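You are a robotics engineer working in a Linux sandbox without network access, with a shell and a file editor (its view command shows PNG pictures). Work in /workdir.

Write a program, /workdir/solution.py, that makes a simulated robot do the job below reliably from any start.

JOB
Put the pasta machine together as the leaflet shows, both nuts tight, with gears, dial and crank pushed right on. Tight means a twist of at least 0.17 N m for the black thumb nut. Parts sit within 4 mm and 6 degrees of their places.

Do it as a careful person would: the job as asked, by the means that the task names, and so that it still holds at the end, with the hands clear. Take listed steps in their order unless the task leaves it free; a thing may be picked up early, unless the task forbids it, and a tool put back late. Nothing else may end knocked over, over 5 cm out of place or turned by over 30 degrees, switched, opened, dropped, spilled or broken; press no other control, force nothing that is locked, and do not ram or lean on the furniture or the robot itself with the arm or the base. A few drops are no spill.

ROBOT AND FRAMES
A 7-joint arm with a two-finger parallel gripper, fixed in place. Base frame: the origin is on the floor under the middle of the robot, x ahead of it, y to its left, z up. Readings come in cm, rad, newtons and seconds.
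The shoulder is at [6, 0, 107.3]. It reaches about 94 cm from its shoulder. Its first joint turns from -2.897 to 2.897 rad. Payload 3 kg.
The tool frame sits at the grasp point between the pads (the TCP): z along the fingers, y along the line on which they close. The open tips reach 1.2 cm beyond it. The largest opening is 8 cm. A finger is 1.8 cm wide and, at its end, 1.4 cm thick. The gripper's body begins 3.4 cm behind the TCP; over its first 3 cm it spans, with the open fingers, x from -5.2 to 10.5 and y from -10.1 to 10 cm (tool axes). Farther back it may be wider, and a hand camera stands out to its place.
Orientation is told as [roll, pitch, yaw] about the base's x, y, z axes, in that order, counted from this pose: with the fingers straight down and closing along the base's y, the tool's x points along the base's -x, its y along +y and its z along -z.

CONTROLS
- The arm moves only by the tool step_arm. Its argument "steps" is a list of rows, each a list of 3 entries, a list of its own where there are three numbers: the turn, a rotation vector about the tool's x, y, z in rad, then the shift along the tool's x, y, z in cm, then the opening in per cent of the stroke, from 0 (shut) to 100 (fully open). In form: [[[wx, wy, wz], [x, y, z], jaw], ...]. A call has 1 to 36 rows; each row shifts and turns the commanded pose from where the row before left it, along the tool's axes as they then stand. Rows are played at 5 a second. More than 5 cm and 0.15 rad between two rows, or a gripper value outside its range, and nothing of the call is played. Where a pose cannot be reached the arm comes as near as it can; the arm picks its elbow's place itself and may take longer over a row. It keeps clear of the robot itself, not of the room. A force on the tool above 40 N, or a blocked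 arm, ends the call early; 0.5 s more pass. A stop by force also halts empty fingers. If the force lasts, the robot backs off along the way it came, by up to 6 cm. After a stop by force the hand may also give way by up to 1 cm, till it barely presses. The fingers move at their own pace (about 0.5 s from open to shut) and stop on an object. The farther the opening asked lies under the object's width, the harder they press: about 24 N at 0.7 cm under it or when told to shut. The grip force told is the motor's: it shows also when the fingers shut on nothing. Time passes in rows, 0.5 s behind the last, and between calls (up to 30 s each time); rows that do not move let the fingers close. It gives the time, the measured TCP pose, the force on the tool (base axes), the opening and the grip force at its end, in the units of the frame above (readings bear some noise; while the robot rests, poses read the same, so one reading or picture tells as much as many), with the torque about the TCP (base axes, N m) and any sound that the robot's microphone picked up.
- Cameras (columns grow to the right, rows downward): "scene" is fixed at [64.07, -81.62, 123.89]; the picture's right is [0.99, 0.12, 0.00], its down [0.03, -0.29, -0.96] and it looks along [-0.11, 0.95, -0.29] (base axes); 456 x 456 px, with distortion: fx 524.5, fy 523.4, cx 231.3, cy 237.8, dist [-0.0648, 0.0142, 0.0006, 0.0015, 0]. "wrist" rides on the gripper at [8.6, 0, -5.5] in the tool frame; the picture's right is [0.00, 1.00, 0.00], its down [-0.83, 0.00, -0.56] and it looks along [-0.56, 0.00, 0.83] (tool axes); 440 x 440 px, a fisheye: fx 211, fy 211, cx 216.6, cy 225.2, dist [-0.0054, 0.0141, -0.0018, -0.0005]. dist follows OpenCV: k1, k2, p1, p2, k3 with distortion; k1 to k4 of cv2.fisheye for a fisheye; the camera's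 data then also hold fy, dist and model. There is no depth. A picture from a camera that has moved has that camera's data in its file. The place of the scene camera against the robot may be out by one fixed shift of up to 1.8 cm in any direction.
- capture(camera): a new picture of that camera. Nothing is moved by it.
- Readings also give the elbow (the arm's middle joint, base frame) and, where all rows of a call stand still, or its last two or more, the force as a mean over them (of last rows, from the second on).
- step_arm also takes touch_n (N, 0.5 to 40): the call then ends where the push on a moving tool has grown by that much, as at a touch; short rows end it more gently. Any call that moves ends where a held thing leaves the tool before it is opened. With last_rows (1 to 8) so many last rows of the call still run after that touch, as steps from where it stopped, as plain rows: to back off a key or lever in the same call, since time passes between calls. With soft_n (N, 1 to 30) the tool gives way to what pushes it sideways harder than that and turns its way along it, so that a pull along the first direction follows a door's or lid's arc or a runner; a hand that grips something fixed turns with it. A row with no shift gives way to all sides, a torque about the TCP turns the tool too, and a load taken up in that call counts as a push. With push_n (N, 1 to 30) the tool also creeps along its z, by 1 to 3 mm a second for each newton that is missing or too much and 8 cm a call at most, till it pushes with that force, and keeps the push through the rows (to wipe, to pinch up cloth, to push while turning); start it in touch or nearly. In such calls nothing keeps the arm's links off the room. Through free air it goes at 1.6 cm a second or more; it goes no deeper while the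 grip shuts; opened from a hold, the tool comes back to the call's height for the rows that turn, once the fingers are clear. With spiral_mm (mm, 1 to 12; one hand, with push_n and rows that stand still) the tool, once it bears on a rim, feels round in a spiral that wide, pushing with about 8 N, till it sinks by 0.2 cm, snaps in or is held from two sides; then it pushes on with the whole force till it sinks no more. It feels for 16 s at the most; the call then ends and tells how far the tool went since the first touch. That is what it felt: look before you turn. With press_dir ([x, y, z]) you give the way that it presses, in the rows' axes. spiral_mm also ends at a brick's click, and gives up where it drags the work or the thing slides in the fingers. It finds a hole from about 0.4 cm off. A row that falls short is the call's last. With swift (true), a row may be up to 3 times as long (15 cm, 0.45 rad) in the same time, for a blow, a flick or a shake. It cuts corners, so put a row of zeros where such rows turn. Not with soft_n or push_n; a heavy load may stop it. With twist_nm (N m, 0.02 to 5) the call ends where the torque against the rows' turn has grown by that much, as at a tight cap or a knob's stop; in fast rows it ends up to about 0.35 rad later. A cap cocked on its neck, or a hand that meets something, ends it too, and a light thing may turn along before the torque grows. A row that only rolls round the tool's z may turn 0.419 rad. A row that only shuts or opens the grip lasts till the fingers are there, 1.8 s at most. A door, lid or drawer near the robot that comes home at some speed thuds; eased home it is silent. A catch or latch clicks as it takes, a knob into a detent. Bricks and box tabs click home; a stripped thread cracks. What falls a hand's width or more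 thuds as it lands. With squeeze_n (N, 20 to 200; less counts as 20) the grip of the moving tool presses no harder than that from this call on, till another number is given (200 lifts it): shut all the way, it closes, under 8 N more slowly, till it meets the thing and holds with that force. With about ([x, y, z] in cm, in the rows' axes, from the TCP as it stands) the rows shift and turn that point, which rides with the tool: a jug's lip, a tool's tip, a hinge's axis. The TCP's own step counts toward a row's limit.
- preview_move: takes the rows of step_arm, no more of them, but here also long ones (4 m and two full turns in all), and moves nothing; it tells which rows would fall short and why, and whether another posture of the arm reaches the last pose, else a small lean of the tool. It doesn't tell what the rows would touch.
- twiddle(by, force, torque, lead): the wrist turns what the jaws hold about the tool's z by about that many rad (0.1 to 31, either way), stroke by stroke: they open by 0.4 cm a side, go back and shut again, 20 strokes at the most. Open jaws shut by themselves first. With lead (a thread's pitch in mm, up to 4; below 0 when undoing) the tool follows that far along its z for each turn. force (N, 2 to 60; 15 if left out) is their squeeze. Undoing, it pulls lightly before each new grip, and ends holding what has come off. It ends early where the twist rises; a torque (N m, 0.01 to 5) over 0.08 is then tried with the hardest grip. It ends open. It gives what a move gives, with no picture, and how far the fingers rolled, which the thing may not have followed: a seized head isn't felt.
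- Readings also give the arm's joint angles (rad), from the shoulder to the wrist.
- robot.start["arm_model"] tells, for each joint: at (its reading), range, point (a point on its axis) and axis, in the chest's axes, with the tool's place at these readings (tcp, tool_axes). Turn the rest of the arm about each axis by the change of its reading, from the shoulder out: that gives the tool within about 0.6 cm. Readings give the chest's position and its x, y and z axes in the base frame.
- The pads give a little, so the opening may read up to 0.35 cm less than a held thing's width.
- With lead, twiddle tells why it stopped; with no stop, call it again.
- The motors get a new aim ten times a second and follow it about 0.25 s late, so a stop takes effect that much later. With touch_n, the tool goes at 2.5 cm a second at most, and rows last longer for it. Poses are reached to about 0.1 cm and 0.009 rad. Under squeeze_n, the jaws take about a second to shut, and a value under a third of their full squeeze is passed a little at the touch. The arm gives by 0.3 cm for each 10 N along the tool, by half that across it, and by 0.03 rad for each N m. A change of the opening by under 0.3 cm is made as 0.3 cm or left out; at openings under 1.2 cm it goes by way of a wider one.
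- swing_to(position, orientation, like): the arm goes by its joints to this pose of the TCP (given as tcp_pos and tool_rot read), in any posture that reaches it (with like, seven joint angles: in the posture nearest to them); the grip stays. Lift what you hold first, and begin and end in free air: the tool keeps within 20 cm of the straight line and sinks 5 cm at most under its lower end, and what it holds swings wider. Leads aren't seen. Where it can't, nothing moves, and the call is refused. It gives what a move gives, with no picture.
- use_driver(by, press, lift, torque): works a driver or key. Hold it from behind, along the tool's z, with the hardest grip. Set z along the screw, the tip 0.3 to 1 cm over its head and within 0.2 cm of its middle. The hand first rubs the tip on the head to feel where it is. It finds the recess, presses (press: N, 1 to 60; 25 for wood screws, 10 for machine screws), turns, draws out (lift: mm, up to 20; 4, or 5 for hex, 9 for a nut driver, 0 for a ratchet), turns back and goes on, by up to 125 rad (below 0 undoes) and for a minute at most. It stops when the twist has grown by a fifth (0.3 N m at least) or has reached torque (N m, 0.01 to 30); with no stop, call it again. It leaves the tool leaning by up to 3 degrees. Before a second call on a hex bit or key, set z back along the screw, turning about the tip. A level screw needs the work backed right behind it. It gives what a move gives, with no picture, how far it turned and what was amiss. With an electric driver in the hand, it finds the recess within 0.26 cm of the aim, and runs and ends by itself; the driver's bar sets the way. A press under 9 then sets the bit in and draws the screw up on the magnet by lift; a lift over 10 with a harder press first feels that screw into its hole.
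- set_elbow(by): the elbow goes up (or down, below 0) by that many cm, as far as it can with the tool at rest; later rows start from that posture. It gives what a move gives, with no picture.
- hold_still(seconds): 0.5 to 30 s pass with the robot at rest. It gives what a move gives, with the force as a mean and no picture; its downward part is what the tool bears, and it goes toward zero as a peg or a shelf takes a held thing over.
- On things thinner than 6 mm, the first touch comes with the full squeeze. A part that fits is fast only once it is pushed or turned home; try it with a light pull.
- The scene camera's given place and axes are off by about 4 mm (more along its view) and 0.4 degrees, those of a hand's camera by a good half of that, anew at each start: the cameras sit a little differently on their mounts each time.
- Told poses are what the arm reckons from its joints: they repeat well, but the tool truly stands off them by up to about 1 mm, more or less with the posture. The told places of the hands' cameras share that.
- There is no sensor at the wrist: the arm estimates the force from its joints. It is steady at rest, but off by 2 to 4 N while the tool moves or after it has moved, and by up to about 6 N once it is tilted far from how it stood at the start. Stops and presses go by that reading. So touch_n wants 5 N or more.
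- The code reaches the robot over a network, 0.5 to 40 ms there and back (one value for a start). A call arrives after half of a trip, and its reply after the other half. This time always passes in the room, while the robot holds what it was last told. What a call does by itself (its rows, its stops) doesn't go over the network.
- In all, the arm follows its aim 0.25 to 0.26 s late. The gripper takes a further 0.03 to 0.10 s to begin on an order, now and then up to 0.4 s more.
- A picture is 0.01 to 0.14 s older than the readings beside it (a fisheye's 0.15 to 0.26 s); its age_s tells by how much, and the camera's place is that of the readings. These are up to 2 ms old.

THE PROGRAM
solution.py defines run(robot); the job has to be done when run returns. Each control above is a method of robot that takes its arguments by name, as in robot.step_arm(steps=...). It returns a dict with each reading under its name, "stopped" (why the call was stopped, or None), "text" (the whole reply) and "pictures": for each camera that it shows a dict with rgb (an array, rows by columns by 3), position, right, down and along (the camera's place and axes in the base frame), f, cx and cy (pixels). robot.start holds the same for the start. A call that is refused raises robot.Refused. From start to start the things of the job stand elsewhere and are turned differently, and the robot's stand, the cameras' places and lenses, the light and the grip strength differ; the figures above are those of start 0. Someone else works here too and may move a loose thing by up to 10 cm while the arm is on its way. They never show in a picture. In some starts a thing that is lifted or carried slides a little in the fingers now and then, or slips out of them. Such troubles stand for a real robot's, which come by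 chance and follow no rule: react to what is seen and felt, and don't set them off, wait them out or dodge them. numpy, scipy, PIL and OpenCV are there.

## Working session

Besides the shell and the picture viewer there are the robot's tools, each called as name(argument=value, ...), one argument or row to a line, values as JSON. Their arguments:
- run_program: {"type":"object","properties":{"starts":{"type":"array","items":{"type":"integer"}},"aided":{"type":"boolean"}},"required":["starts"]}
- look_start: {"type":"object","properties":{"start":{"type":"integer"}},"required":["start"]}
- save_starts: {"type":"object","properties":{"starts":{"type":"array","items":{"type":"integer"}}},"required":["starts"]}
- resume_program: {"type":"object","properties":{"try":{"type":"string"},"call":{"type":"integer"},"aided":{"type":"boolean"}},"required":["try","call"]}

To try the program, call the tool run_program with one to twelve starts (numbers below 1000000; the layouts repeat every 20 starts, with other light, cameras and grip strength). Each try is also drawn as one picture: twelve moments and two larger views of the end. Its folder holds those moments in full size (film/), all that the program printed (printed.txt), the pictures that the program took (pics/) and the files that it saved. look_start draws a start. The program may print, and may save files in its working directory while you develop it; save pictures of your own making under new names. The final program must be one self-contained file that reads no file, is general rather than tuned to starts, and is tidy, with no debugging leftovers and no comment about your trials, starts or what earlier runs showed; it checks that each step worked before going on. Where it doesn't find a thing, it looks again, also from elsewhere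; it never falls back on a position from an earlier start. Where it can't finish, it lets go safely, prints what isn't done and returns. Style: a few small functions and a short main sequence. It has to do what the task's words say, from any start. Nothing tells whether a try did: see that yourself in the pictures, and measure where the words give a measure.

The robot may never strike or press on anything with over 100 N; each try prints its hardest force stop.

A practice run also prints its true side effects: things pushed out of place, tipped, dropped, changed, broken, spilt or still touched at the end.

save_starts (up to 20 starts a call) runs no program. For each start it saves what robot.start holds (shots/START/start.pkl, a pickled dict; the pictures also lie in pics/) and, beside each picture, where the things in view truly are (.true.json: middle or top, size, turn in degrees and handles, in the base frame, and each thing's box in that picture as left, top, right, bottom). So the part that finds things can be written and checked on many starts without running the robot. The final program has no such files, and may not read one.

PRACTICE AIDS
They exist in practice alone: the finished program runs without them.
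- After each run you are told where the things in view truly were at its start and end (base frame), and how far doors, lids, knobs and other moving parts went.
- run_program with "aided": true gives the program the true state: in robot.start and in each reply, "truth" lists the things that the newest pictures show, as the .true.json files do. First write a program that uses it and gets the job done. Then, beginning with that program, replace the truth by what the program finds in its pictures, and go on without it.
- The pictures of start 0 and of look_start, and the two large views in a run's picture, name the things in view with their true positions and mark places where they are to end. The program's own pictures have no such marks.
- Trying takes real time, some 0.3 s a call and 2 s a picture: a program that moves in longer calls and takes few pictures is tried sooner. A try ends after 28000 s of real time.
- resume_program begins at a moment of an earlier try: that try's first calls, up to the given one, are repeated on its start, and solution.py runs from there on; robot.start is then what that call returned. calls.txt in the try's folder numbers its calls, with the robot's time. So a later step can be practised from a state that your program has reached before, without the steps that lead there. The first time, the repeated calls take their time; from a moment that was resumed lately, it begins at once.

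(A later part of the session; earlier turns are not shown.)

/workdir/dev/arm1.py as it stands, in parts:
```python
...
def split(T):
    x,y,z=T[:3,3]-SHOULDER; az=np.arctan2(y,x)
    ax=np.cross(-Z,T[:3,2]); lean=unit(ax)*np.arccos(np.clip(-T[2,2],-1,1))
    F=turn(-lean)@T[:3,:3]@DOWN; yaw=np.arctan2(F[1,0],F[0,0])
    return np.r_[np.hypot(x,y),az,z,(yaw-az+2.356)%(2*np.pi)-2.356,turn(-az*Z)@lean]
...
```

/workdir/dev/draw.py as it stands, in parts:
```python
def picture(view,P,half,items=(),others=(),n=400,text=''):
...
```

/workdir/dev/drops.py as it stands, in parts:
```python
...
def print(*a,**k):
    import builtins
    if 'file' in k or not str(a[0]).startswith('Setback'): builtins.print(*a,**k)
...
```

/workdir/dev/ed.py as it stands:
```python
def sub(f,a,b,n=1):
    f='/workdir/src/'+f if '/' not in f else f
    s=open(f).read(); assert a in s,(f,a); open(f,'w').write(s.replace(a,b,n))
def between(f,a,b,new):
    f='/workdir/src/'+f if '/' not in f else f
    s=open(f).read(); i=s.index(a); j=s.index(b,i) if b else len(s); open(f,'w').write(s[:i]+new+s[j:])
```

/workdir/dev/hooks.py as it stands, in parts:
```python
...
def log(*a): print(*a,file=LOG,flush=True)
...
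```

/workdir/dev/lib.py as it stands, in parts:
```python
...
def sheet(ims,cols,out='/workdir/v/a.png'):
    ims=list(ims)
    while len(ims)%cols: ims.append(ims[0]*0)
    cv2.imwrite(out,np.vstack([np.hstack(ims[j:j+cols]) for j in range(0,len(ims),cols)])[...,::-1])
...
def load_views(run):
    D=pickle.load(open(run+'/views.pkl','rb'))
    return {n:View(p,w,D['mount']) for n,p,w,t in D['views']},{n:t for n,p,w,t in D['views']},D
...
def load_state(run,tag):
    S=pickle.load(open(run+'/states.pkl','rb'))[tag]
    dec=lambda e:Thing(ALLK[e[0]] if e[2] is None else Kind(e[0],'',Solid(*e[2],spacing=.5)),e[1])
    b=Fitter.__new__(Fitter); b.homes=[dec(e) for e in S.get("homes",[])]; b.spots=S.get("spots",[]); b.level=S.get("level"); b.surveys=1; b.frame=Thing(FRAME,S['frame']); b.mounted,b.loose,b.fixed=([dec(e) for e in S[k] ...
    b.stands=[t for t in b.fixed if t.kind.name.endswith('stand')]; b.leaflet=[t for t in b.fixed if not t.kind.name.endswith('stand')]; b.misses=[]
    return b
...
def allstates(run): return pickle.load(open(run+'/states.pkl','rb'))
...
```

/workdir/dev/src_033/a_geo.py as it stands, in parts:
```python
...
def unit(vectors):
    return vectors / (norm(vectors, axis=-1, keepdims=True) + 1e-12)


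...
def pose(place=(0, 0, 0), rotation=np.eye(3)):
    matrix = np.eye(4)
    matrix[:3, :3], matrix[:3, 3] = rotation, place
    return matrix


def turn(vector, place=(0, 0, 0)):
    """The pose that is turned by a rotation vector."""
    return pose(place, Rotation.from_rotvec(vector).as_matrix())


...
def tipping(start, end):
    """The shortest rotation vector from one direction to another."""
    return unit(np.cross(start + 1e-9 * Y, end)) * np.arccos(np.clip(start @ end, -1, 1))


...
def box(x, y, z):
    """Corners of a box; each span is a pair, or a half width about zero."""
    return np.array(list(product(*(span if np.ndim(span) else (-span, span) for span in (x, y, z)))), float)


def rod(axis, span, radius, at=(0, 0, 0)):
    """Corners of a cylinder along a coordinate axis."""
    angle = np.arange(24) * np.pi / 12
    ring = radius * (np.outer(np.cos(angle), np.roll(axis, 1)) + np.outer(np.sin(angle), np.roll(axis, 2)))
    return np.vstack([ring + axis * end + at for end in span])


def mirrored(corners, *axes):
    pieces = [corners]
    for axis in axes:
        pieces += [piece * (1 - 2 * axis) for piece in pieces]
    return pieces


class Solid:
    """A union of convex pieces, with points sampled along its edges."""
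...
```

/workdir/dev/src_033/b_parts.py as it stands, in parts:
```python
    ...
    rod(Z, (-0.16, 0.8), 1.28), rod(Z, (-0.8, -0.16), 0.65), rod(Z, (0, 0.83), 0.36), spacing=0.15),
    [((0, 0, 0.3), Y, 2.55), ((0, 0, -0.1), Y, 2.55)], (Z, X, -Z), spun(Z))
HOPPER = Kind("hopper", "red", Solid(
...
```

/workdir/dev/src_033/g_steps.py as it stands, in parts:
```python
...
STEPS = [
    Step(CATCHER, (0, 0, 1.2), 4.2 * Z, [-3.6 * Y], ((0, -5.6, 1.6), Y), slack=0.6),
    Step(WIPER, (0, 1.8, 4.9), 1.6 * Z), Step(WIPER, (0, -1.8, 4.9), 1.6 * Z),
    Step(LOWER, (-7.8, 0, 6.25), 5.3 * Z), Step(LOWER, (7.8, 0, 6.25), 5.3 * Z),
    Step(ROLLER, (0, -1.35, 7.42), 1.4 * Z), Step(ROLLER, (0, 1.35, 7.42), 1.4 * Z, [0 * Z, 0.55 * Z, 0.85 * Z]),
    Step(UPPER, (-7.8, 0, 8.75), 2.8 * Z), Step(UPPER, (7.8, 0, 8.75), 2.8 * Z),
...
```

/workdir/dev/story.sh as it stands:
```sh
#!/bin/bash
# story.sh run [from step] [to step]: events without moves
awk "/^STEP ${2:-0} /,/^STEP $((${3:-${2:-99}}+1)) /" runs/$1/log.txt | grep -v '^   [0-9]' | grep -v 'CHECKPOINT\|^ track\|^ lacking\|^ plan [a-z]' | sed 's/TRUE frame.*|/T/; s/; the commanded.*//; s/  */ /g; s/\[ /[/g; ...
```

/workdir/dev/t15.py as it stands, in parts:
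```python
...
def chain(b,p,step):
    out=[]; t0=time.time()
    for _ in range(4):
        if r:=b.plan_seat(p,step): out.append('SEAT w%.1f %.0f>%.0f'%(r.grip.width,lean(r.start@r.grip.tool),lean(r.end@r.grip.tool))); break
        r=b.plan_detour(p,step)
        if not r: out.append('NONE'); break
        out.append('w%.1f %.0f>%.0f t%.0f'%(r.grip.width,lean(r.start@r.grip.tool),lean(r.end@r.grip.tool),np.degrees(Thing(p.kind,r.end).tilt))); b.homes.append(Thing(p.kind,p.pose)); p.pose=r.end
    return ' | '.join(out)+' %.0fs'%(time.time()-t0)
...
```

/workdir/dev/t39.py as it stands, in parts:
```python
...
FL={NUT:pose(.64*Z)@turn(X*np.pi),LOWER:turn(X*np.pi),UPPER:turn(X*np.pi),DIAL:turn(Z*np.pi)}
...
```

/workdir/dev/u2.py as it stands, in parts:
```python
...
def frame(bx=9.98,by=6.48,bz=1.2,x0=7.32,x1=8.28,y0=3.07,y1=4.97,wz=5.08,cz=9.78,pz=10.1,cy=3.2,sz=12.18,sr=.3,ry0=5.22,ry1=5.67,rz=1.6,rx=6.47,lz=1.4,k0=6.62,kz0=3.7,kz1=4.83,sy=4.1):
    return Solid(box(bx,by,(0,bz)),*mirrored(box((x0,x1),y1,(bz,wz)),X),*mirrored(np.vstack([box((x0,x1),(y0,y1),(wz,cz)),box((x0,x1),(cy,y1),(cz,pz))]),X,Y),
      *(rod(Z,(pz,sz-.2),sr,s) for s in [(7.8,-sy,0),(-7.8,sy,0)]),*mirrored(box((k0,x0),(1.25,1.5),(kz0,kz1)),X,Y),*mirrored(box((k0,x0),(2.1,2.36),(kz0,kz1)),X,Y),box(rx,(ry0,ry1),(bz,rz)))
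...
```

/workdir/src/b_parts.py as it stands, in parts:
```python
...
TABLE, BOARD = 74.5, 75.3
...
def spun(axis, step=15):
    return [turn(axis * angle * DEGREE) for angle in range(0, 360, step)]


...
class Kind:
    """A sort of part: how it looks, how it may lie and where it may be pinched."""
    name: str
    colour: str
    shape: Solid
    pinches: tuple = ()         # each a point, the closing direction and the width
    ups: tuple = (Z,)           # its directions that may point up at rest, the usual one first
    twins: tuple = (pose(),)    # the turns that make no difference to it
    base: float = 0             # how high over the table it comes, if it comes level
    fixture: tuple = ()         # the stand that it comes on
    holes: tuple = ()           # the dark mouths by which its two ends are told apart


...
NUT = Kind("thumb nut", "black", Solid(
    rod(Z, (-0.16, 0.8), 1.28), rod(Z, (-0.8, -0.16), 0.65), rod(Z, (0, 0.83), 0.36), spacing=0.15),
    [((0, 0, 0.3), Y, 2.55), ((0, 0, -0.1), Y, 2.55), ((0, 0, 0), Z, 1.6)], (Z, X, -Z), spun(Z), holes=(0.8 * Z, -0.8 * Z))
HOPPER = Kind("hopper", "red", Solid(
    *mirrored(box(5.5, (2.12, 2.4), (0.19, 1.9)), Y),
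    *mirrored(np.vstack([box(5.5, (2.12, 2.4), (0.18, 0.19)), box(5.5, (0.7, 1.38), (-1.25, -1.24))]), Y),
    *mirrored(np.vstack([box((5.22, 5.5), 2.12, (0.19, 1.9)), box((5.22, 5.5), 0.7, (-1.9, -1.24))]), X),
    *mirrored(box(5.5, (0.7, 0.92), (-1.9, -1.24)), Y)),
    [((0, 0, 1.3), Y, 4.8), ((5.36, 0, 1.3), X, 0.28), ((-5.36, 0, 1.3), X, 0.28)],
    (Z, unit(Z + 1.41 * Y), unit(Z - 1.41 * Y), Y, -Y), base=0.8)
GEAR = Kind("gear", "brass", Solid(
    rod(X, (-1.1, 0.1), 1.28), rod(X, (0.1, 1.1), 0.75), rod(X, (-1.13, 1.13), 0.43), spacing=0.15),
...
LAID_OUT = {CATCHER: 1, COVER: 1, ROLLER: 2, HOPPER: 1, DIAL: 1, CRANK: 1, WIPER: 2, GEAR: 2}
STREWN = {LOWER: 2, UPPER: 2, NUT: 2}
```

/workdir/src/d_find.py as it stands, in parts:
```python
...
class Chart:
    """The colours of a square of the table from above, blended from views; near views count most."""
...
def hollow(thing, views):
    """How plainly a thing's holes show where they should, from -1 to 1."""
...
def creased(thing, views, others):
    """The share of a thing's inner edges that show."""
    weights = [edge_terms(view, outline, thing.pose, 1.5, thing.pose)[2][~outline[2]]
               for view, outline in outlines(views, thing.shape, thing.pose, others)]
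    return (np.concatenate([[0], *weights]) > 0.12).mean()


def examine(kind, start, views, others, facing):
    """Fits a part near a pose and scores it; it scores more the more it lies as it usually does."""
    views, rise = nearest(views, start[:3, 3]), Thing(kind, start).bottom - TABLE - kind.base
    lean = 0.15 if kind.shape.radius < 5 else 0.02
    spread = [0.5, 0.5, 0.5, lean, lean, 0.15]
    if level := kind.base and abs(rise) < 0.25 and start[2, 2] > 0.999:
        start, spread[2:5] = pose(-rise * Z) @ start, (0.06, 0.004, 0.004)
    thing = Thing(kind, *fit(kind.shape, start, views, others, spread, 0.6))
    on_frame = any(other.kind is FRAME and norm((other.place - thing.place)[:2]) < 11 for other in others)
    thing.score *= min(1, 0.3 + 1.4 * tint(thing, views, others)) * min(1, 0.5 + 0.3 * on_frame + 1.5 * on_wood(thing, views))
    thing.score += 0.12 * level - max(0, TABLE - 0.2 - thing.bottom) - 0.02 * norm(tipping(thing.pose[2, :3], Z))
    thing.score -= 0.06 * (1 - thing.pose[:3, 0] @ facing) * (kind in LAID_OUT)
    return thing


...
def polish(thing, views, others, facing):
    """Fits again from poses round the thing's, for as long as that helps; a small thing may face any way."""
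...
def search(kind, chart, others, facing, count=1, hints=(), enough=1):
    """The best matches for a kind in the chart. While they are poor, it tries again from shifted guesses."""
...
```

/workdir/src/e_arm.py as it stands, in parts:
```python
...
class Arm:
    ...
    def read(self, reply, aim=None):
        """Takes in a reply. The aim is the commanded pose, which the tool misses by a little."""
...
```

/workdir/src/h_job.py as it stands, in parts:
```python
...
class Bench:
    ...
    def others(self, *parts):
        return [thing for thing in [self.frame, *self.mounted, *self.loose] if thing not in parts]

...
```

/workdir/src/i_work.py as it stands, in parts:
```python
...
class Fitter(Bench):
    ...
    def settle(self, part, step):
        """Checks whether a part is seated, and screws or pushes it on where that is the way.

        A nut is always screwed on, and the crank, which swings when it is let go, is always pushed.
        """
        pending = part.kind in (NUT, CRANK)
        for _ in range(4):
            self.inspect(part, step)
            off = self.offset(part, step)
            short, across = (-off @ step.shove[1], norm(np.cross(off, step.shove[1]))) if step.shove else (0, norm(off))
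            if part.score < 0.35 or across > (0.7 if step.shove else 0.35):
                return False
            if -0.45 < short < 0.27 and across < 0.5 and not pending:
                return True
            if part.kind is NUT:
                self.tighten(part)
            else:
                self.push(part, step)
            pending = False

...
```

```bash
cd /workdir; for f in $(ls -t dev/t*.py | head -3); do echo "== $f"; cat $f; done; cat dev/t41.py
```

```text
== dev/t43.py
exec(open('/workdir/dev/t30.py').read().split("if __name__")[0])
def build(L,W,t,top,knee,to,ti,bot,kin):
    return Solid(*mirrored(box(L,(W-t,W),(knee,top)),Y),*mirrored(np.vstack([box(L,(W-t,W),[knee]),box(L,(ti,to),[bot])]),Y),
      *mirrored(np.vstack([box((L-t,L),W-t,(knee,top)),box((L-t,L),ti,[bot])]),X))
def build(L,W,t,top,knee,low,to,ti,bot):
    return Solid(*mirrored(box(L,(W-t,W),(knee,top)),Y),*mirrored(np.vstack([box(L,(W-t,W),[knee]),box(L,(ti,to),[low])]),Y),
      *mirrored(np.vstack([box((L-t,L),W-t,(knee,top)),box((L-t,L),ti,(bot,low))]),X),*mirrored(box(L,(ti,to),(bot,low)),Y))
P=dict(L=5.47,W=2.39,t=.27,top=1.9,knee=.5,low=-1.2,to=1.15,ti=.88,bot=-1.9)
HOPPER.shape=build(**P)
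ims=[]; G=[]
for r in ('303','304','305','308','309','311','315','318','319'):
    run='runs/034_start'+r; b=load_state(run,12); p=[t for t in b.loose if t.kind is HOPPER][0]; V,T,D=load_views(run); S=allstates(run)
    ns=[n for n in sorted(V) if S[12]['call']<n<S[13]['call']]; views=[V[n] for n in ns[:3-(r=='308')]]
    a=polish(examine(HOPPER,p.pose,views,b.others(p),b.frame.pose[:3,0]),views,b.others(p),b.frame.pose[:3,0]); G.append([views,a.pose,[]]); print('%.2f'%a.score,end=' ')
for _ in range(2): P=dimfit(build,P,G,spread=(.3,.3,.03,.004,.004,.03),prior=.3,reach0=4)
HOPPER.shape=build(**P)
for g in G: print('%.2f'%examine(HOPPER,g[1],g[0][:2],[],g[1][:3,0]).score,end=' ')
sheet([picture(G[i][0][k],G[i][1][:3,3],7,[(HOPPER.shape,G[i][1])],[],440,'') for k in (2,0) for i in (0,4,7)],3)
== dev/t42.py
exec(open('/workdir/dev/t30.py').read().split("if __name__")[0])
ims=[]; G=[]
for r in ('303','304','305','308','309','311','315','318','319'):
    run='runs/034_start'+r; b=load_state(run,12); p=[t for t in b.loose if t.kind is HOPPER][0]; V,T,D=load_views(run); S=allstates(run)
    ns=[n for n in sorted(V) if S[12]['call']<n<S[13]['call']]; views=[V[n] for n in ns[:3]]
    if r=='308': continue
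    a=polish(examine(HOPPER,p.pose,views,b.others(p),b.frame.pose[:3,0]),views,b.others(p),b.frame.pose[:3,0]); G.append([views,a.pose,[]])
    if r in('303','309','318'):
        ims.append(picture(views[2],p.place,7,[(HOPPER.shape,a.pose)],[],480,r)); b2=load_state(run,13); h=b2.mounted[-1]
        ims.append(picture(V[ns[-2]],h.place,7,[(HOPPER.shape,h.pose)],b2.mounted[:-1],480,r))
sheet(ims[::2]+ims[1::2],3); pickle.dump([(g[1]) for g in G],open('/tmp/hop.pkl','wb'))
def build(L,W,t,top,knee,low,to,ti,bot):
    return Solid(*mirrored(box(L,(W-t,W),(knee,top)),Y),*mirrored(np.vstack([box(L,(W-t,W),(knee-.01,knee)),box(L,(ti,to),(low-.01,low))]),Y),
      *mirrored(np.vstack([box((L-t,L),W-t,(knee,top)),box((L-t,L),ti,(bot,low))]),X),*mirrored(box(L,(ti,ti+.22),(bot,low)),Y))
P=dict(L=5.5,W=2.4,t=.28,top=1.9,knee=.19,low=-1.24,to=1.38,ti=.7,bot=-1.9)
for _ in range(2): P=dimfit(build,P,G,spread=(.3,.3,.03,.004,.004,.03),prior=.3,reach0=4)
== dev/t41.py
exec(open('/workdir/dev/t39.py').read().split("if __name__")[0])
R=collections.defaultdict(list)
for run in sorted(glob.glob('runs/034*')+glob.glob('runs/033*')+glob.glob('runs/029*')):
    try: S=allstates(run)
    except Exception: continue
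    V,T,D=load_views(run); ns=sorted(V); log=open(run+'/log.txt').read()
    for i in (10,11,15,12):
        if i+1 not in S or i not in S: continue
        b=load_state(run,i); k=STEPS[i].kind; txt=log.split('\nSTEP %d '%i)[1].split('\nSTEP')[0]
        P=np.array(re.search(r'locate [a-z ]*\[([^]]*)\]',txt).group(1).split(),float)
        p=min((t for t in b.loose if t.kind is k),key=lambda t:norm(t.place-P)); views=[V[n] for n in ns if n>S[i]['call']][:2]
        if norm(p.place-P)>1 or p.tilt>.5: continue
        o=b.others(p); F=b.frame.pose[:3,0]; a=polish(examine(k,p.pose,views,o,F),views,o,F)
        if k is HOPPER: R[k.name].append('%.2f(t%.2f w%.2f c%.2f)'%(a.score,tint(a,views,o),on_wood(a,views),creased(a,views,o))); continue
        f=examine(k,a.pose@FL[k],views,o,0*F)
        R[k.name].append('%.1f/%.1f'%(hollow(a,views),hollow(f,views)))
for k,v in R.items(): print(k,*sorted(v))
run='runs/034_start310'; V,T,D=load_views(run); b=load_state(run,10); views=[V[431],V[433]]; o=[t for t in b.others() if t.kind is not NUT]; F=b.frame.pose[:3,0]
for s in (pose((57.29,12.19,75.64)),pose((57.29,12.19,75.5))@FL[NUT]):
    a=polish(examine(NUT,s,views,o,F),views,o,F); print(a.place,np.degrees(a.tilt),a.score,hollow(a,views),creased(a,views,o))
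run='runs/034_start308'; b=load_state(run,12); p=[t for t in b.loose if t.kind is HOPPER][0]; V,T,D=load_views(run); S=allstates(run); views=[V[n] for n in sorted(V) if n>S[12]['call']][:2]; o=b.others(p)
for a in (examine(HOPPER,p.pose,views,o,F),search(HOPPER,Chart(views,p.place,19),b.known(HOPPER,p),b.frame.pose[:3,0],hints=[p.pose])[0]): print('%.2f(t%.2f w%.2f c%.2f)'%(a.score,tint(a,views,o),on_wood(a,views),creased(a,views,o)))
exec(open('/workdir/dev/t39.py').read().split("if __name__")[0])
R=collections.defaultdict(list)
for run in sorted(glob.glob('runs/034*')+glob.glob('runs/033*')+glob.glob('runs/029*')):
    try: S=allstates(run)
    except Exception: continue
    V,T,D=load_views(run); ns=sorted(V); log=open(run+'/log.txt').read()
    for i in (10,11,15,12):
        if i+1 not in S or i not in S: continue
        b=load_state(run,i); k=STEPS[i].kind; txt=log.split('\nSTEP %d '%i)[1].split('\nSTEP')[0]
        P=np.array(re.search(r'locate [a-z ]*\[([^]]*)\]',txt).group(1).split(),float)
        p=min((t for t in b.loose if t.kind is k),key=lambda t:norm(t.place-P)); views=[V[n] for n in ns if n>S[i]['call']][:2]
        if norm(p.place-P)>1 or p.tilt>.5: continue
        o=b.others(p); F=b.frame.pose[:3,0]; a=polish(examine(k,p.pose,views,o,F),views,o,F)
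        if k is HOPPER: R[k.name].append('%.2f(t%.2f w%.2f c%.2f)'%(a.score,tint(a,views,o),on_wood(a,views),creased(a,views,o))); continue
        f=examine(k,a.pose@FL[k],views,o,0*F)
        R[k.name].append('%.1f/%.1f'%(hollow(a,views),hollow(f,views)))
for k,v in R.items(): print(k,*sorted(v))
run='runs/034_start310'; V,T,D=load_views(run); b=load_state(run,10); views=[V[431],V[433]]; o=[t for t in b.others() if t.kind is not NUT]; F=b.frame.pose[:3,0]
for s in (pose((57.29,12.19,75.64)),pose((57.29,12.19,75.5))@FL[NUT]):
    a=polish(examine(NUT,s,views,o,F),views,o,F); print(a.place,np.degrees(a.tilt),a.score,hollow(a,views),creased(a,views,o))
run='runs/034_start308'; b=load_state(run,12); p=[t for t in b.loose if t.kind is HOPPER][0]; V,T,D=load_views(run); S=allstates(run); views=[V[n] for n in sorted(V) if n>S[12]['call']][:2]; o=b.others(p)
for a in (examine(HOPPER,p.pose,views,o,F),search(HOPPER,Chart(views,p.place,19),b.known(HOPPER,p),b.frame.pose[:3,0],hints=[p.pose])[0]): print('%.2f(t%.2f w%.2f c%.2f)'%(a.score,tint(a,views,o),on_wood(a,views),creased(a,views,o)))
```

```bash
cd /workdir; cp -r src dev/src_034; cat dev/t39.py; cat dev/t30.py | head -40; cat > /tmp/e1.py <<'EOF'
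exec(open('/workdir/dev/ed.py').read())
between('b_parts.py','HOPPER = Kind(','GEAR = Kind(','''HOPPER = Kind("hopper", "red", Solid(
    *mirrored(box(5.46, (2.105, 2.385), (0.49, 1.9)), Y),
    *mirrored(np.vstack([box(5.46, (2.105, 2.385), [0.49]), box(5.46, (0.935, 1.13), [-1.87])]), Y),
    *mirrored(np.vstack([box((5.18, 5.46), 2.105, (0.49, 1.9)), box((5.18, 5.46), 0.935, [-1.87])]), X)),
    [((0, 0, 1.3), Y, 4.8), ((5.32, 0, 1.3), X, 0.28), ((-5.32, 0, 1.3), X, 0.28)],
    (Z, unit(Z + 1.88 * Y), unit(Z - 1.88 * Y), Y, -Y), base=0.8)
''')
sub('b_parts.py',", spun(Z), holes=(0.8 * Z, -0.8 * Z))",", spun(Z))")
sub('b_parts.py',"the dark mouths by which its two ends are told apart","dark mouths by which its two ends are told apart")
sub('d_find.py',"    thing.score += 0.12 * level - max(0, TABLE - 0.2 - thing.bottom) - 0.02 * norm(tipping(thing.pose[2, :3], Z))\n",
"    thing.score += 0.12 * level - max(0, TABLE - 0.2 - thing.bottom) - 0.03 * norm(tipping(thing.pose[2, :3], Z))\n")
EOF
python3 /tmp/e1.py
```

```text
# silhouette and inner-edge shares of true and flipped fits in the first locate of each step
exec(open('/workdir/dev/lib.py').read())
import collections,re
def inner(kind,place,views,others):
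    w=[]
    for v,o in outlines(views,kind.shape,place,others):
        w.append(edge_terms(v,o,place,1.5,place)[2][~o[2]])
    w=np.concatenate(w); return (w>0.12).mean() if len(w) else 0
FL={NUT:pose(.64*Z)@turn(X*np.pi),LOWER:turn(X*np.pi),UPPER:turn(X*np.pi),DIAL:turn(Z*np.pi)}
if __name__=='__main__':
  R=collections.defaultdict(list)
  for run in sorted(glob.glob('runs/034*')):
    S=allstates(run); V,T,D=load_views(run); ns=sorted(V); log=open(run+'/log.txt').read()
    for i in (3,4,7,8,10,11,15):
        if i+1 not in S: continue
        b=load_state(run,i); k=STEPS[i].kind; txt=log.split('\nSTEP %d '%i)[1].split('\nSTEP')[0]
        P=np.array(re.search(r'locate [a-z ]*\[([^]]*)\]',txt).group(1).split(),float)
        p=min((t for t in b.loose if t.kind is k),key=lambda t:norm(t.place-P)); views=[V[n] for n in ns if n>S[i]['call']][:2]
        if norm(p.place-P)>1: continue
        o=b.others(p); F=b.frame.pose[:3,0]; a=examine(k,p.pose,views,o,F); f=examine(k,a.pose@FL[k],views,o,0*F)
        R[k.name].append('%.2f/%.2f'%(a.score-f.score,inner(k,a.pose,views,o)-inner(k,f.pose,views,o)))
  for k,v in R.items(): print(k,*sorted(v))
exec(open('/workdir/dev/lib.py').read())
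def shots(run,step,P,half,k=2,after=0):
    S=allstates(run); V,T,D=load_views(run); P=np.array(P,float); hi=S[step+1]['call'] if step+1 in S else 1e9
    vs=[n for n in sorted(V) if S[step]['call']+after<n<hi and V[n].covers(V[n].project(P)) and norm(V[n].eye-P)<32][:k]
    return [picture(V[n],P,half,[],[],360,'%s %d'%(run[-3:],n)) for n in vs]
if __name__=='__main__':
  R='runs/033_start'
  sheet(shots(R+'203',4,(32.3,36.7,75.3),9)+shots(R+'218',8,(49,17.3,75.7),9,3)[1:]+shots(R+'205',6,(49.6,34.7,81.9),12,2,11)+shots(R+'204',15,(33.9,47.1,75.9),9,2,12)+shots(R+'204',16,(39,43.6,75.3),10,2,12)+shots(R+'209',16,(13.3,70.3,76.9),9,4)[2:],4)
```

```bash
cd /workdir; cat > /tmp/e2.py <<'EOF'
exec(open('/workdir/dev/ed.py').read())
sub('d_find.py',"    thing.score -= 0.06 * (1 - thing.pose[:3, 0] @ facing) * (kind in LAID_OUT)\n    return thing",
"""    if kind in STREWN:
        thing.score += 0.3 * (creased(thing, views, others) - 0.4)
    else:
        thing.score += 0.15 * hollow(thing, views) - 0.06 * (1 - thing.pose[:3, 0] @ facing)
    return thing""")
EOF
python3 /tmp/e2.py; cat > dev/t44.py <<'EOF'
exec(open('/workdir/dev/t39.py').read().split("if __name__")[0])
R=collections.defaultdict(list)
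for run in sorted(glob.glob('runs/034*')):
    S=allstates(run); V,T,D=load_views(run); ns=sorted(V); log=open(run+'/log.txt').read()
    for i in (3,4,7,8,10,11,15):
        if i+1 not in S: continue
        b=load_state(run,i); k=STEPS[i].kind; txt=log.split('\nSTEP %d '%i)[1].split('\nSTEP')[0]
        P=np.array(re.search(r'locate [a-z ]*\[([^]]*)\]',txt).group(1).split(),float)
        p=min((t for t in b.loose if t.kind is k),key=lambda t:norm(t.place-P)); views=[V[n] for n in ns if n>S[i]['call']][:2]
        if norm(p.place-P)>1: continue
        o=b.others(p); F=b.frame.pose[:3,0]; a=polish(examine(k,p.pose,views,o,F),views,o,F); f=examine(k,a.pose@FL[k],views,o,F)
        R[k.name].append('%+.2f(%.2f,c%.2f,t%d)'%(a.score-f.score,a.score,creased(a,views,o),np.degrees(a.tilt)))
for k,v in R.items(): print(k,*sorted(v))
EOF
time python3 dev/t44.py; grep -n "facing\|0 \* X" src/*.py | grep FRAME
```

```text
lower bearing +0.06(0.74,c0.73,t92) +0.06(0.77,c0.75,t90) +0.10(0.94,c0.68,t1) +0.12(0.90,c0.66,t1) +0.13(1.00,c0.78,t0) +0.15(0.86,c0.69,t1) +0.15(1.07,c0.84,t0) +0.16(0.93,c0.73,t12) +0.16(0.94,c0.78,t0) +0.16(0.98,c0.75,t0) +0.17(0.88,c0.66,t84) +0.18(0.84,c0.56,t2) +0.18(0.92,c0.70,t0) +0.18(0.94,c0.57,t0) +0.18(0.97,c0.62,t0) +0.19(0.96,c0.71,t0) +0.19(0.96,c0.73,t0) +0.19(0.97,c0.81,t0) +0.19(1.01,c0.81,t0) +0.20(1.00,c0.82,t0)
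upper bearing +0.10(0.74,c0.84,t2) +0.13(0.78,c0.83,t1) +0.17(0.89,c0.83,t0) +0.23(0.96,c0.85,t1) +0.25(0.91,c0.80,t0) +0.25(0.91,c0.83,t0) +0.25(1.01,c0.89,t0) +0.26(0.94,c0.78,t1) +0.26(0.94,c0.79,t0) +0.26(0.94,c0.82,t1) +0.27(0.94,c0.86,t0) +0.28(0.89,c0.83,t0) +0.28(0.98,c0.69,t0) +0.28(0.98,c0.87,t0) +0.28(0.99,c0.87,t1) +0.29(1.00,c0.92,t0) +0.30(0.94,c0.74,t0) +0.30(0.96,c0.88,t0) +0.31(0.95,c0.88,t0) +0.31(1.01,c0.94,t0)
thumb nut +0.13(0.77,c0.68,t92) +0.14(0.79,c0.68,t91) +0.26(0.98,c0.69,t4) +0.27(0.94,c0.80,t34) +0.31(1.06,c0.85,t3) +0.33(1.02,c0.77,t13) +0.33(1.02,c0.79,t3) +0.33(1.02,c0.82,t3) +0.33(1.03,c0.61,t6) +0.33(1.05,c0.76,t2) +0.33(1.10,c0.85,t2) +0.34(1.08,c0.84,t3) +0.35(1.06,c0.83,t1) +0.37(1.02,c0.85,t3) +0.37(1.08,c0.75,t3) +0.38(1.09,c0.85,t2) +0.39(1.07,c0.71,t3) +0.39(1.12,c0.90,t2)
dial +0.23(1.04,c0.73,t0) +0.23(1.04,c0.79,t0) +0.24(0.90,c0.78,t0) +0.25(1.07,c0.62,t0) +0.26(1.05,c0.65,t0) +0.26(1.09,c0.68,t0) +0.26(1.13,c0.65,t0) +0.29(1.07,c0.84,t0) +0.33(1.00,c0.55,t0)
src/h_job.py:51:            for frame in search(FRAME, Chart(views, SHOULDER + 30 * X, 65), [], 0 * X):
src/h_job.py:61:        for frame in search(FRAME, Chart(views, place, 24), [], 0 * X):
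real	1m8.220s
user	1m6.504s
sys	0m1.784s
```

```bash
cd /workdir; cat > /tmp/e2.py <<'EOF'
exec(open('/workdir/dev/ed.py').read())
sub('d_find.py',"others) - 0.4)\n    else:","others) - 0.5)\n    elif kind in LAID_OUT:")
EOF
python3 /tmp/e2.py; cat > dev/t45.py <<'EOF'
exec(open('/workdir/dev/t39.py').read().split("if __name__")[0])
run='runs/034_start310'; V,T,D=load_views(run); b=load_state(run,10); views=[V[431],V[433]]; o=[t for t in b.others() if t.kind is not NUT]; F=b.frame.pose[:3,0]
ims=[]
for s in (pose((57.29,12.19,75.64)),pose((57.29,12.19,75.5))@FL[NUT]):
    a=examine(NUT,s,views,o,F); a=examine(NUT,a.pose,views,o,F);print(a.place,np.degrees(a.tilt),a.score,creased(a,views,o))
    ims+=[picture(v,a.place,2.5,[(NUT.shape,a.pose)],[],400,'') for v in views]
a=search(NUT,Chart(views,np.array((57.29,12.19,75.64)),14),o,F)[0];print(a.place,np.degrees(a.tilt),a.score,creased(a,views,o))
ims+=[picture(v,a.place,2.5,[],[],400,'') for v in views]
sheet(ims[::2]+ims[1::2],3)
EOF
python3 dev/t45.py; dev/story.sh 034_start310 10 | cut -c1-200 | head -50
```

```text
[57.34  12.155 75.592] 2.9528695251949677 0.7788581885491839 0.45
[57.326 12.218 76.241] 172.5822287856998 0.6433948106848226 0.4915254237288136
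[57.284 12.187 75.658] 11.780120957307892 0.8221233700770425 0.4626865671641791
STEP 10 thumb nut
 plan NONE thumb nut
 locate thumb nut [68.14 -2.47 75.97] sc 0.91 tilt 12.0
 SETBACK the part has slipped out of the fingers
 plan NONE thumb nut
 locate thumb nut [57.29 12.17 75.73] sc 0.86 tilt 16.0
 locate thumb nut [57.29 12.19 75.64] sc 0.86 tilt 11.0
 INSPECT thumb nut off [0.07 -0.01 -0.4 ] [-0. 0.1 -0. ] sc 0.74 0.77 [40.9 35.17 74.54] 
 TWIST 0.2- 3.77 ['fingers rolled: 12.497']
 TWIST 0.2- 3.79 ['fingers rolled: 12.497']
 TWIST 0.2- 3.77 ['fingers rolled: 12.497']
 TWIST 0.2- 3.76 ['fingers rolled: 12.497']
 TWIST 0.2- 3.67 ['fingers rolled: 12.497']
 TWIST 0.2- 3.77 ['fingers rolled: 12.497']
 SETBACK the thumb nut does not get tight
 plan NONE thumb nut
 INSPECT thumb nut off [0.04 -0.05 -0.41] [-0. 0.1 0.2] sc 0.75 0.76 [40.9 35.12 74.54] 
 TWIST 0.2- 3.66 ['fingers rolled: 12.497']
 TWIST 0.2- 3.76 ['fingers rolled: 12.497']
 TWIST 0.2- 3.74 ['fingers rolled: 12.497']
 TWIST 0.2- 3.71 ['fingers rolled: 12.497']
 TWIST 0.2- 3.59 ['fingers rolled: 12.497']
 SETBACK the thumb nut does not get tight
 plan NONE thumb nut
 INSPECT thumb nut off [0.01 -0.05 -0.45] [0. 0.1 0.6] sc 0.79 0.76 [40.86 35.05 74.54] 
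 TWIST 0.2- 3.71 ['fingers rolled: 12.497']
 TWIST 0.2- 3.6 ['fingers rolled: 12.497']
 TWIST 0.2- 3.59 ['fingers rolled: 12.497']
 SETBACK the thumb nut does not get tight
 plan NONE thumb nut
 INSPECT thumb nut off [0.05 -0. -0.45] [0. 0.1 0.9] sc 0.80 0.73 [40.85 34.97 74.54] 
 TWIST 0.2- 3.71 ['fingers rolled: 12.497']
 TWIST 0.2- 3.59 ['fingers rolled: 12.497']
 TWIST 0.2- 3.6 ['fingers rolled: 12.497']
 TWIST 0.2- 3.59 ['fingers rolled: 12.497']
 SETBACK the thumb nut does not get tight
Traceback (most recent call last):
 File "solution.py", line 1519, in run
 assert b.attempt(partial(b.install if i<17 else b.review,step))
 ~~~~~~~~~^^^^^^^^^^^^^^^^^^^^^^^^^^^^^^^^^^^^^^^^^^^^^^^
AssertionError
```

View /workdir/v/a.png

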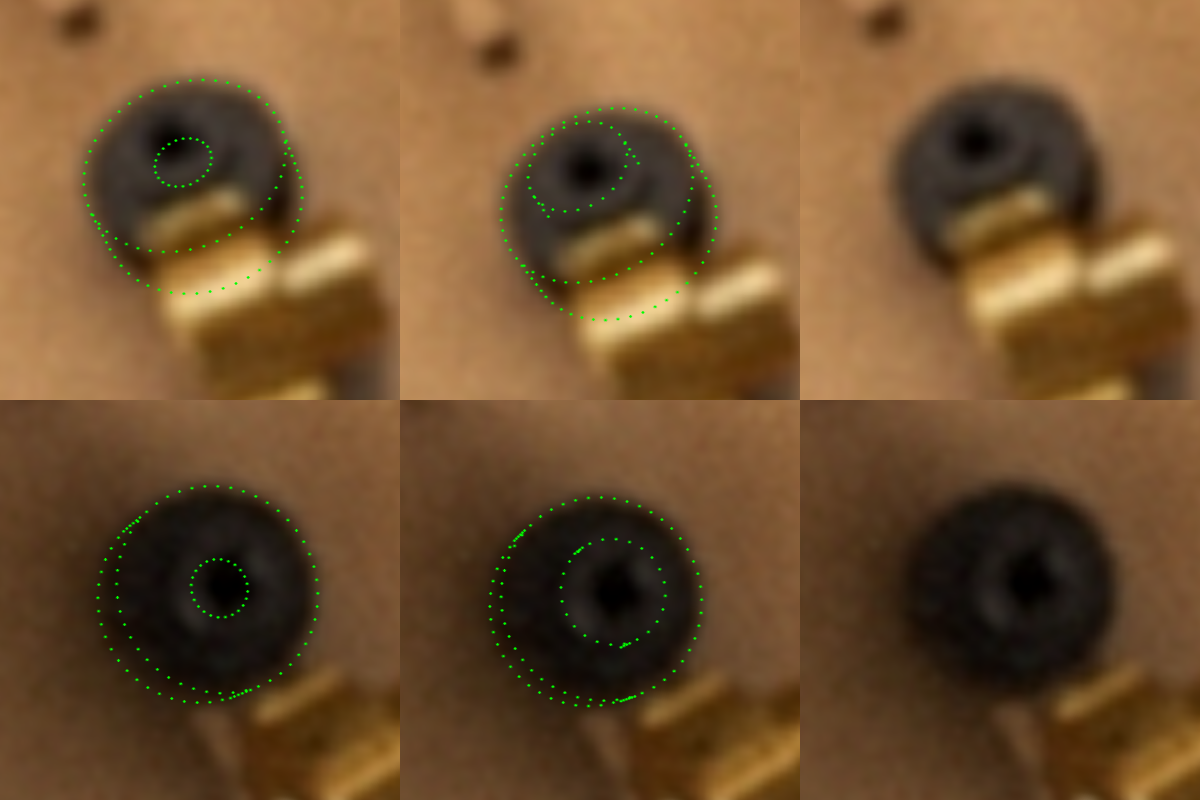

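```bash
cd /workdir; cat > /tmp/e2.py <<'EOF'
exec(open('/workdir/dev/ed.py').read())
sub('b_parts.py',"rod(Z, (0, 0.83), 0.36)","rod(Z, (-0.83, 0.83), 0.36)")
EOF
python3 /tmp/e2.py; python3 dev/t45.py; python3 dev/t44.py | grep nut; grep -h "INSPECT thumb" runs/034*/log.txt | cut -c1-90 | awk '{print $5,$6,$7,$8}' | tr '\n' ';'
```

```text
[57.339 12.155 75.593] 2.9353937885499173 0.7858764158621224 0.45
[57.335 12.207 76.194] 173.80423455738608 0.5760604550750191 0.5301204819277109
[57.28  12.207 75.664] 16.068285223152515 0.8318065311599759 0.4852941176470588
thumb nut +0.07(0.68,c0.60,t92) +0.12(0.68,c0.57,t92) +0.28(0.91,c0.83,t34) +0.30(0.96,c0.72,t3) +0.37(1.00,c0.83,t4) +0.37(1.04,c0.87,t2) +0.38(0.99,c0.75,t4) +0.38(1.01,c0.70,t11) +0.38(1.01,c0.76,t3) +0.40(1.03,c0.83,t1) +0.41(0.98,c0.81,t3) +0.41(1.04,c0.75,t4) +0.41(1.07,c0.85,t2) +0.42(1.06,c0.85,t2) +0.46(0.99,c0.77,t13) +0.46(1.04,c0.71,t3) +0.47(1.08,c0.86,t2) +0.48(1.09,c0.90,t2)
[-0.03 -0.01 0.56] [-0.2;[ 0.01 0. -0.03];[-0.04 -0.01 0.58] [-0.1;[-0.05 -0.03 -0.02] [-0.;[-0.02 -0.03 0.58] [-0.1;[-0.03 -0.02 -0.05] [-0.;[-0.02 -0.06 0.63] [;[-0.05 -0.02 -0.01] [-0.;[ 0.05 -0.03 0.56];[ 0.07 -0.07 -0.02];[-0.01 0.01 0.53] [-0.1;[-0.05 -0.04 -0.04] [-0.;[0.04 0.06 0.54] [-0.;[ 0.01 -0. -0.04];[0. 0.03 0.61] [;[-0.02 -0.01 -0.02] [-0.;[ 0.03 -0. 0.62];[ 0.01 -0.02 -0.;[-0.05 0.01 0.59] [0.2;[-0.04 0.02 -0.05] [;[ 0.07 -0.01 -0.4;[ 0.04 -0.05 -0.41];[ 0.01 -0.05 -0.45];[ 0.05 -0. -0.45];[ 0.06 -0.04 0.54];[ 0.06 -0.05 -0.06];[-0.02 -0.03 0.57] [0.;[-0.05 -0.05 -0.01] [-0.1;[ 0.04 -0.04 0.61];[ 0.05 -0.02 -0.01];[-0.05 -0.02 0.56] [-0.4;[-0.05 0.01 -0.05] [-0.1;[0.01 0.01 0.56] [0.1;[ 0.01 -0.01 -0.04];[-0.04 0. 0.53] [-0.2;[-0.07 -0.03 -0.04] [-0.;[ 0.03 -0. 0.58];[ 0.03 -0.04 -0.03];[-0.05 -0.02 0.59] [-0.;[-0.08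 -0.04 0. ];
```

```bash
cd /workdir; cat > /tmp/e2.py <<'EOF'
exec(open('/workdir/dev/ed.py').read())
sub('b_parts.py',"rod(Z, (-0.83, 0.83), 0.36)","rod(Z, (0, 0.83), 0.36)")
sub('i_work.py','''        A nut is always screwed on, and the crank, which swings when it is let go, is always pushed.
''','''        A nut is always screwed on, and the crank, which swings when it is let go, is always pushed.
        A nut whose wheel sinks right down to the cover is upside down.
''')
sub('i_work.py','''            if part.score < 0.35 or across > (0.7 if step.shove else 0.35):
                return False
''','''            if part.kind is NUT and short < -0.25 and part.tilt < 0.5:
                part.pose = part.pose @ turn(X * np.pi, 0.64 * Z)
            if part.score < 0.35 or across > (0.7 if step.shove else 0.35) or (part.tilt > 0.5 and not step.gap):
                return False
''')
EOF
python3 /tmp/e2.py; cat dev/t15.py | head -40
```

```text
exec(open('/workdir/dev/lib.py').read())
lean=lambda T:np.degrees(np.arccos(min(1,-T[2,2])))
def chain(b,p,step):
    out=[]; t0=time.time()
    for _ in range(4):
        if r:=b.plan_seat(p,step): out.append('SEAT w%.1f %.0f>%.0f'%(r.grip.width,lean(r.start@r.grip.tool),lean(r.end@r.grip.tool))); break
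        r=b.plan_detour(p,step)
        if not r: out.append('NONE'); break
        out.append('w%.1f %.0f>%.0f t%.0f'%(r.grip.width,lean(r.start@r.grip.tool),lean(r.end@r.grip.tool),np.degrees(Thing(p.kind,r.end).tilt))); b.homes.append(Thing(p.kind,p.pose)); p.pose=r.end
    return ' | '.join(out)+' %.0fs'%(time.time()-t0)
if __name__=='__main__':
  for run,tag in (('026_start28',11),('026_start39',11),('026_start61',11),('026_start31',4)):
    b=load_state('runs/'+run,tag); step=STEPS[tag]; p=[t for t in b.loose if t.kind is step.kind][0]; place=np.r_[p.place[:2],TABLE]; H=list(b.homes)
    for h in range(0,360,90):
        b.homes=list(H); p.pose=resting(p.kind,X,h*DEGREE+.3,place); print(run,h,chain(b,p,step),flush=True)
    b.homes=list(H); p.pose=resting(p.kind,-Z,.3,place); print(run,'upside',chain(b,p,step),flush=True)
```

```bash
cd /workdir; cat > dev/t46.py <<'EOF'
exec(open('/workdir/dev/t15.py').read().split("if __name__")[0])
for run in sorted(glob.glob('runs/034*')):
    S=allstates(run)
    for tag in (10,11):
        if tag not in S: continue
        b=load_state(run,tag); step=STEPS[tag]; p=[t for t in b.loose if t.kind is NUT][0]
        p.pose=b.frame.pose@pose(step.seat-.42*Z)@turn(X*np.pi,.64*Z); print(run[-3:],tag,chain(b,p,step),flush=True)
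EOF
timeout 560 python3 dev/t46.py
```

```text
303 10 w2.5 30>45 t105 | w2.5 0>15 t90 | SEAT w2.5 45>45 6s
303 11 w2.5 30>45 t105 | w2.5 0>15 t90 | SEAT w2.5 45>45 6s
304 10 w2.5 30>45 t105 | w2.5 0>15 t90 | SEAT w2.5 45>45 6s
304 11 w2.5 45>30 t105 | w2.5 0>15 t90 | SEAT w2.5 45>45 5s
305 10 w2.5 30>45 t105 | w2.5 0>15 t90 | SEAT w2.5 45>45 9s
305 11 w2.5 30>45 t105 | w2.5 0>15 t90 | SEAT w2.5 45>45 7s
308 10 w2.5 30>45 t105 | w2.5 0>15 t90 | SEAT w2.5 45>45 6s
308 11 w2.5 30>45 t105 | w2.5 14>15 t90 | SEAT w2.5 45>45 7s
309 10 w2.5 30>45 t105 | w2.5 0>15 t90 | SEAT w2.5 45>45 11s
309 11 w2.5 30>45 t105 | w2.5 0>15 t90 | SEAT w2.5 45>45 10s
310 10 w2.5 30>45 t105 | w1.6 15>0 t90 | SEAT w2.5 45>45 9s
311 10 w2.5 30>45 t105 | w2.5 0>15 t90 | SEAT w2.5 45>45 6s
311 11 w2.5 45>30 t105 | w2.5 0>15 t90 | SEAT w2.5 45>45 7s
315 10 w2.5 30>45 t105 | w2.5 0>15 t90 | SEAT w2.5 45>45 8s
315 11 w2.5 45>30 t105 | w2.5 0>15 t90 | SEAT w2.5 45>45 9s
318 10 w2.5 30>45 t105 | w2.5 0>15 t90 | SEAT w2.5 45>45 8s
318 11 w2.5 30>45 t105 | w2.5 0>15 t90 | SEAT w2.5 45>45 7s
319 10 w2.5 30>45 t105 | w2.5 0>15 t90 | SEAT w2.5 45>45 8s
319 11 w2.5 45>30 t105 | w2.5 0>15 t90 | SEAT w2.5 45>45 8s
```

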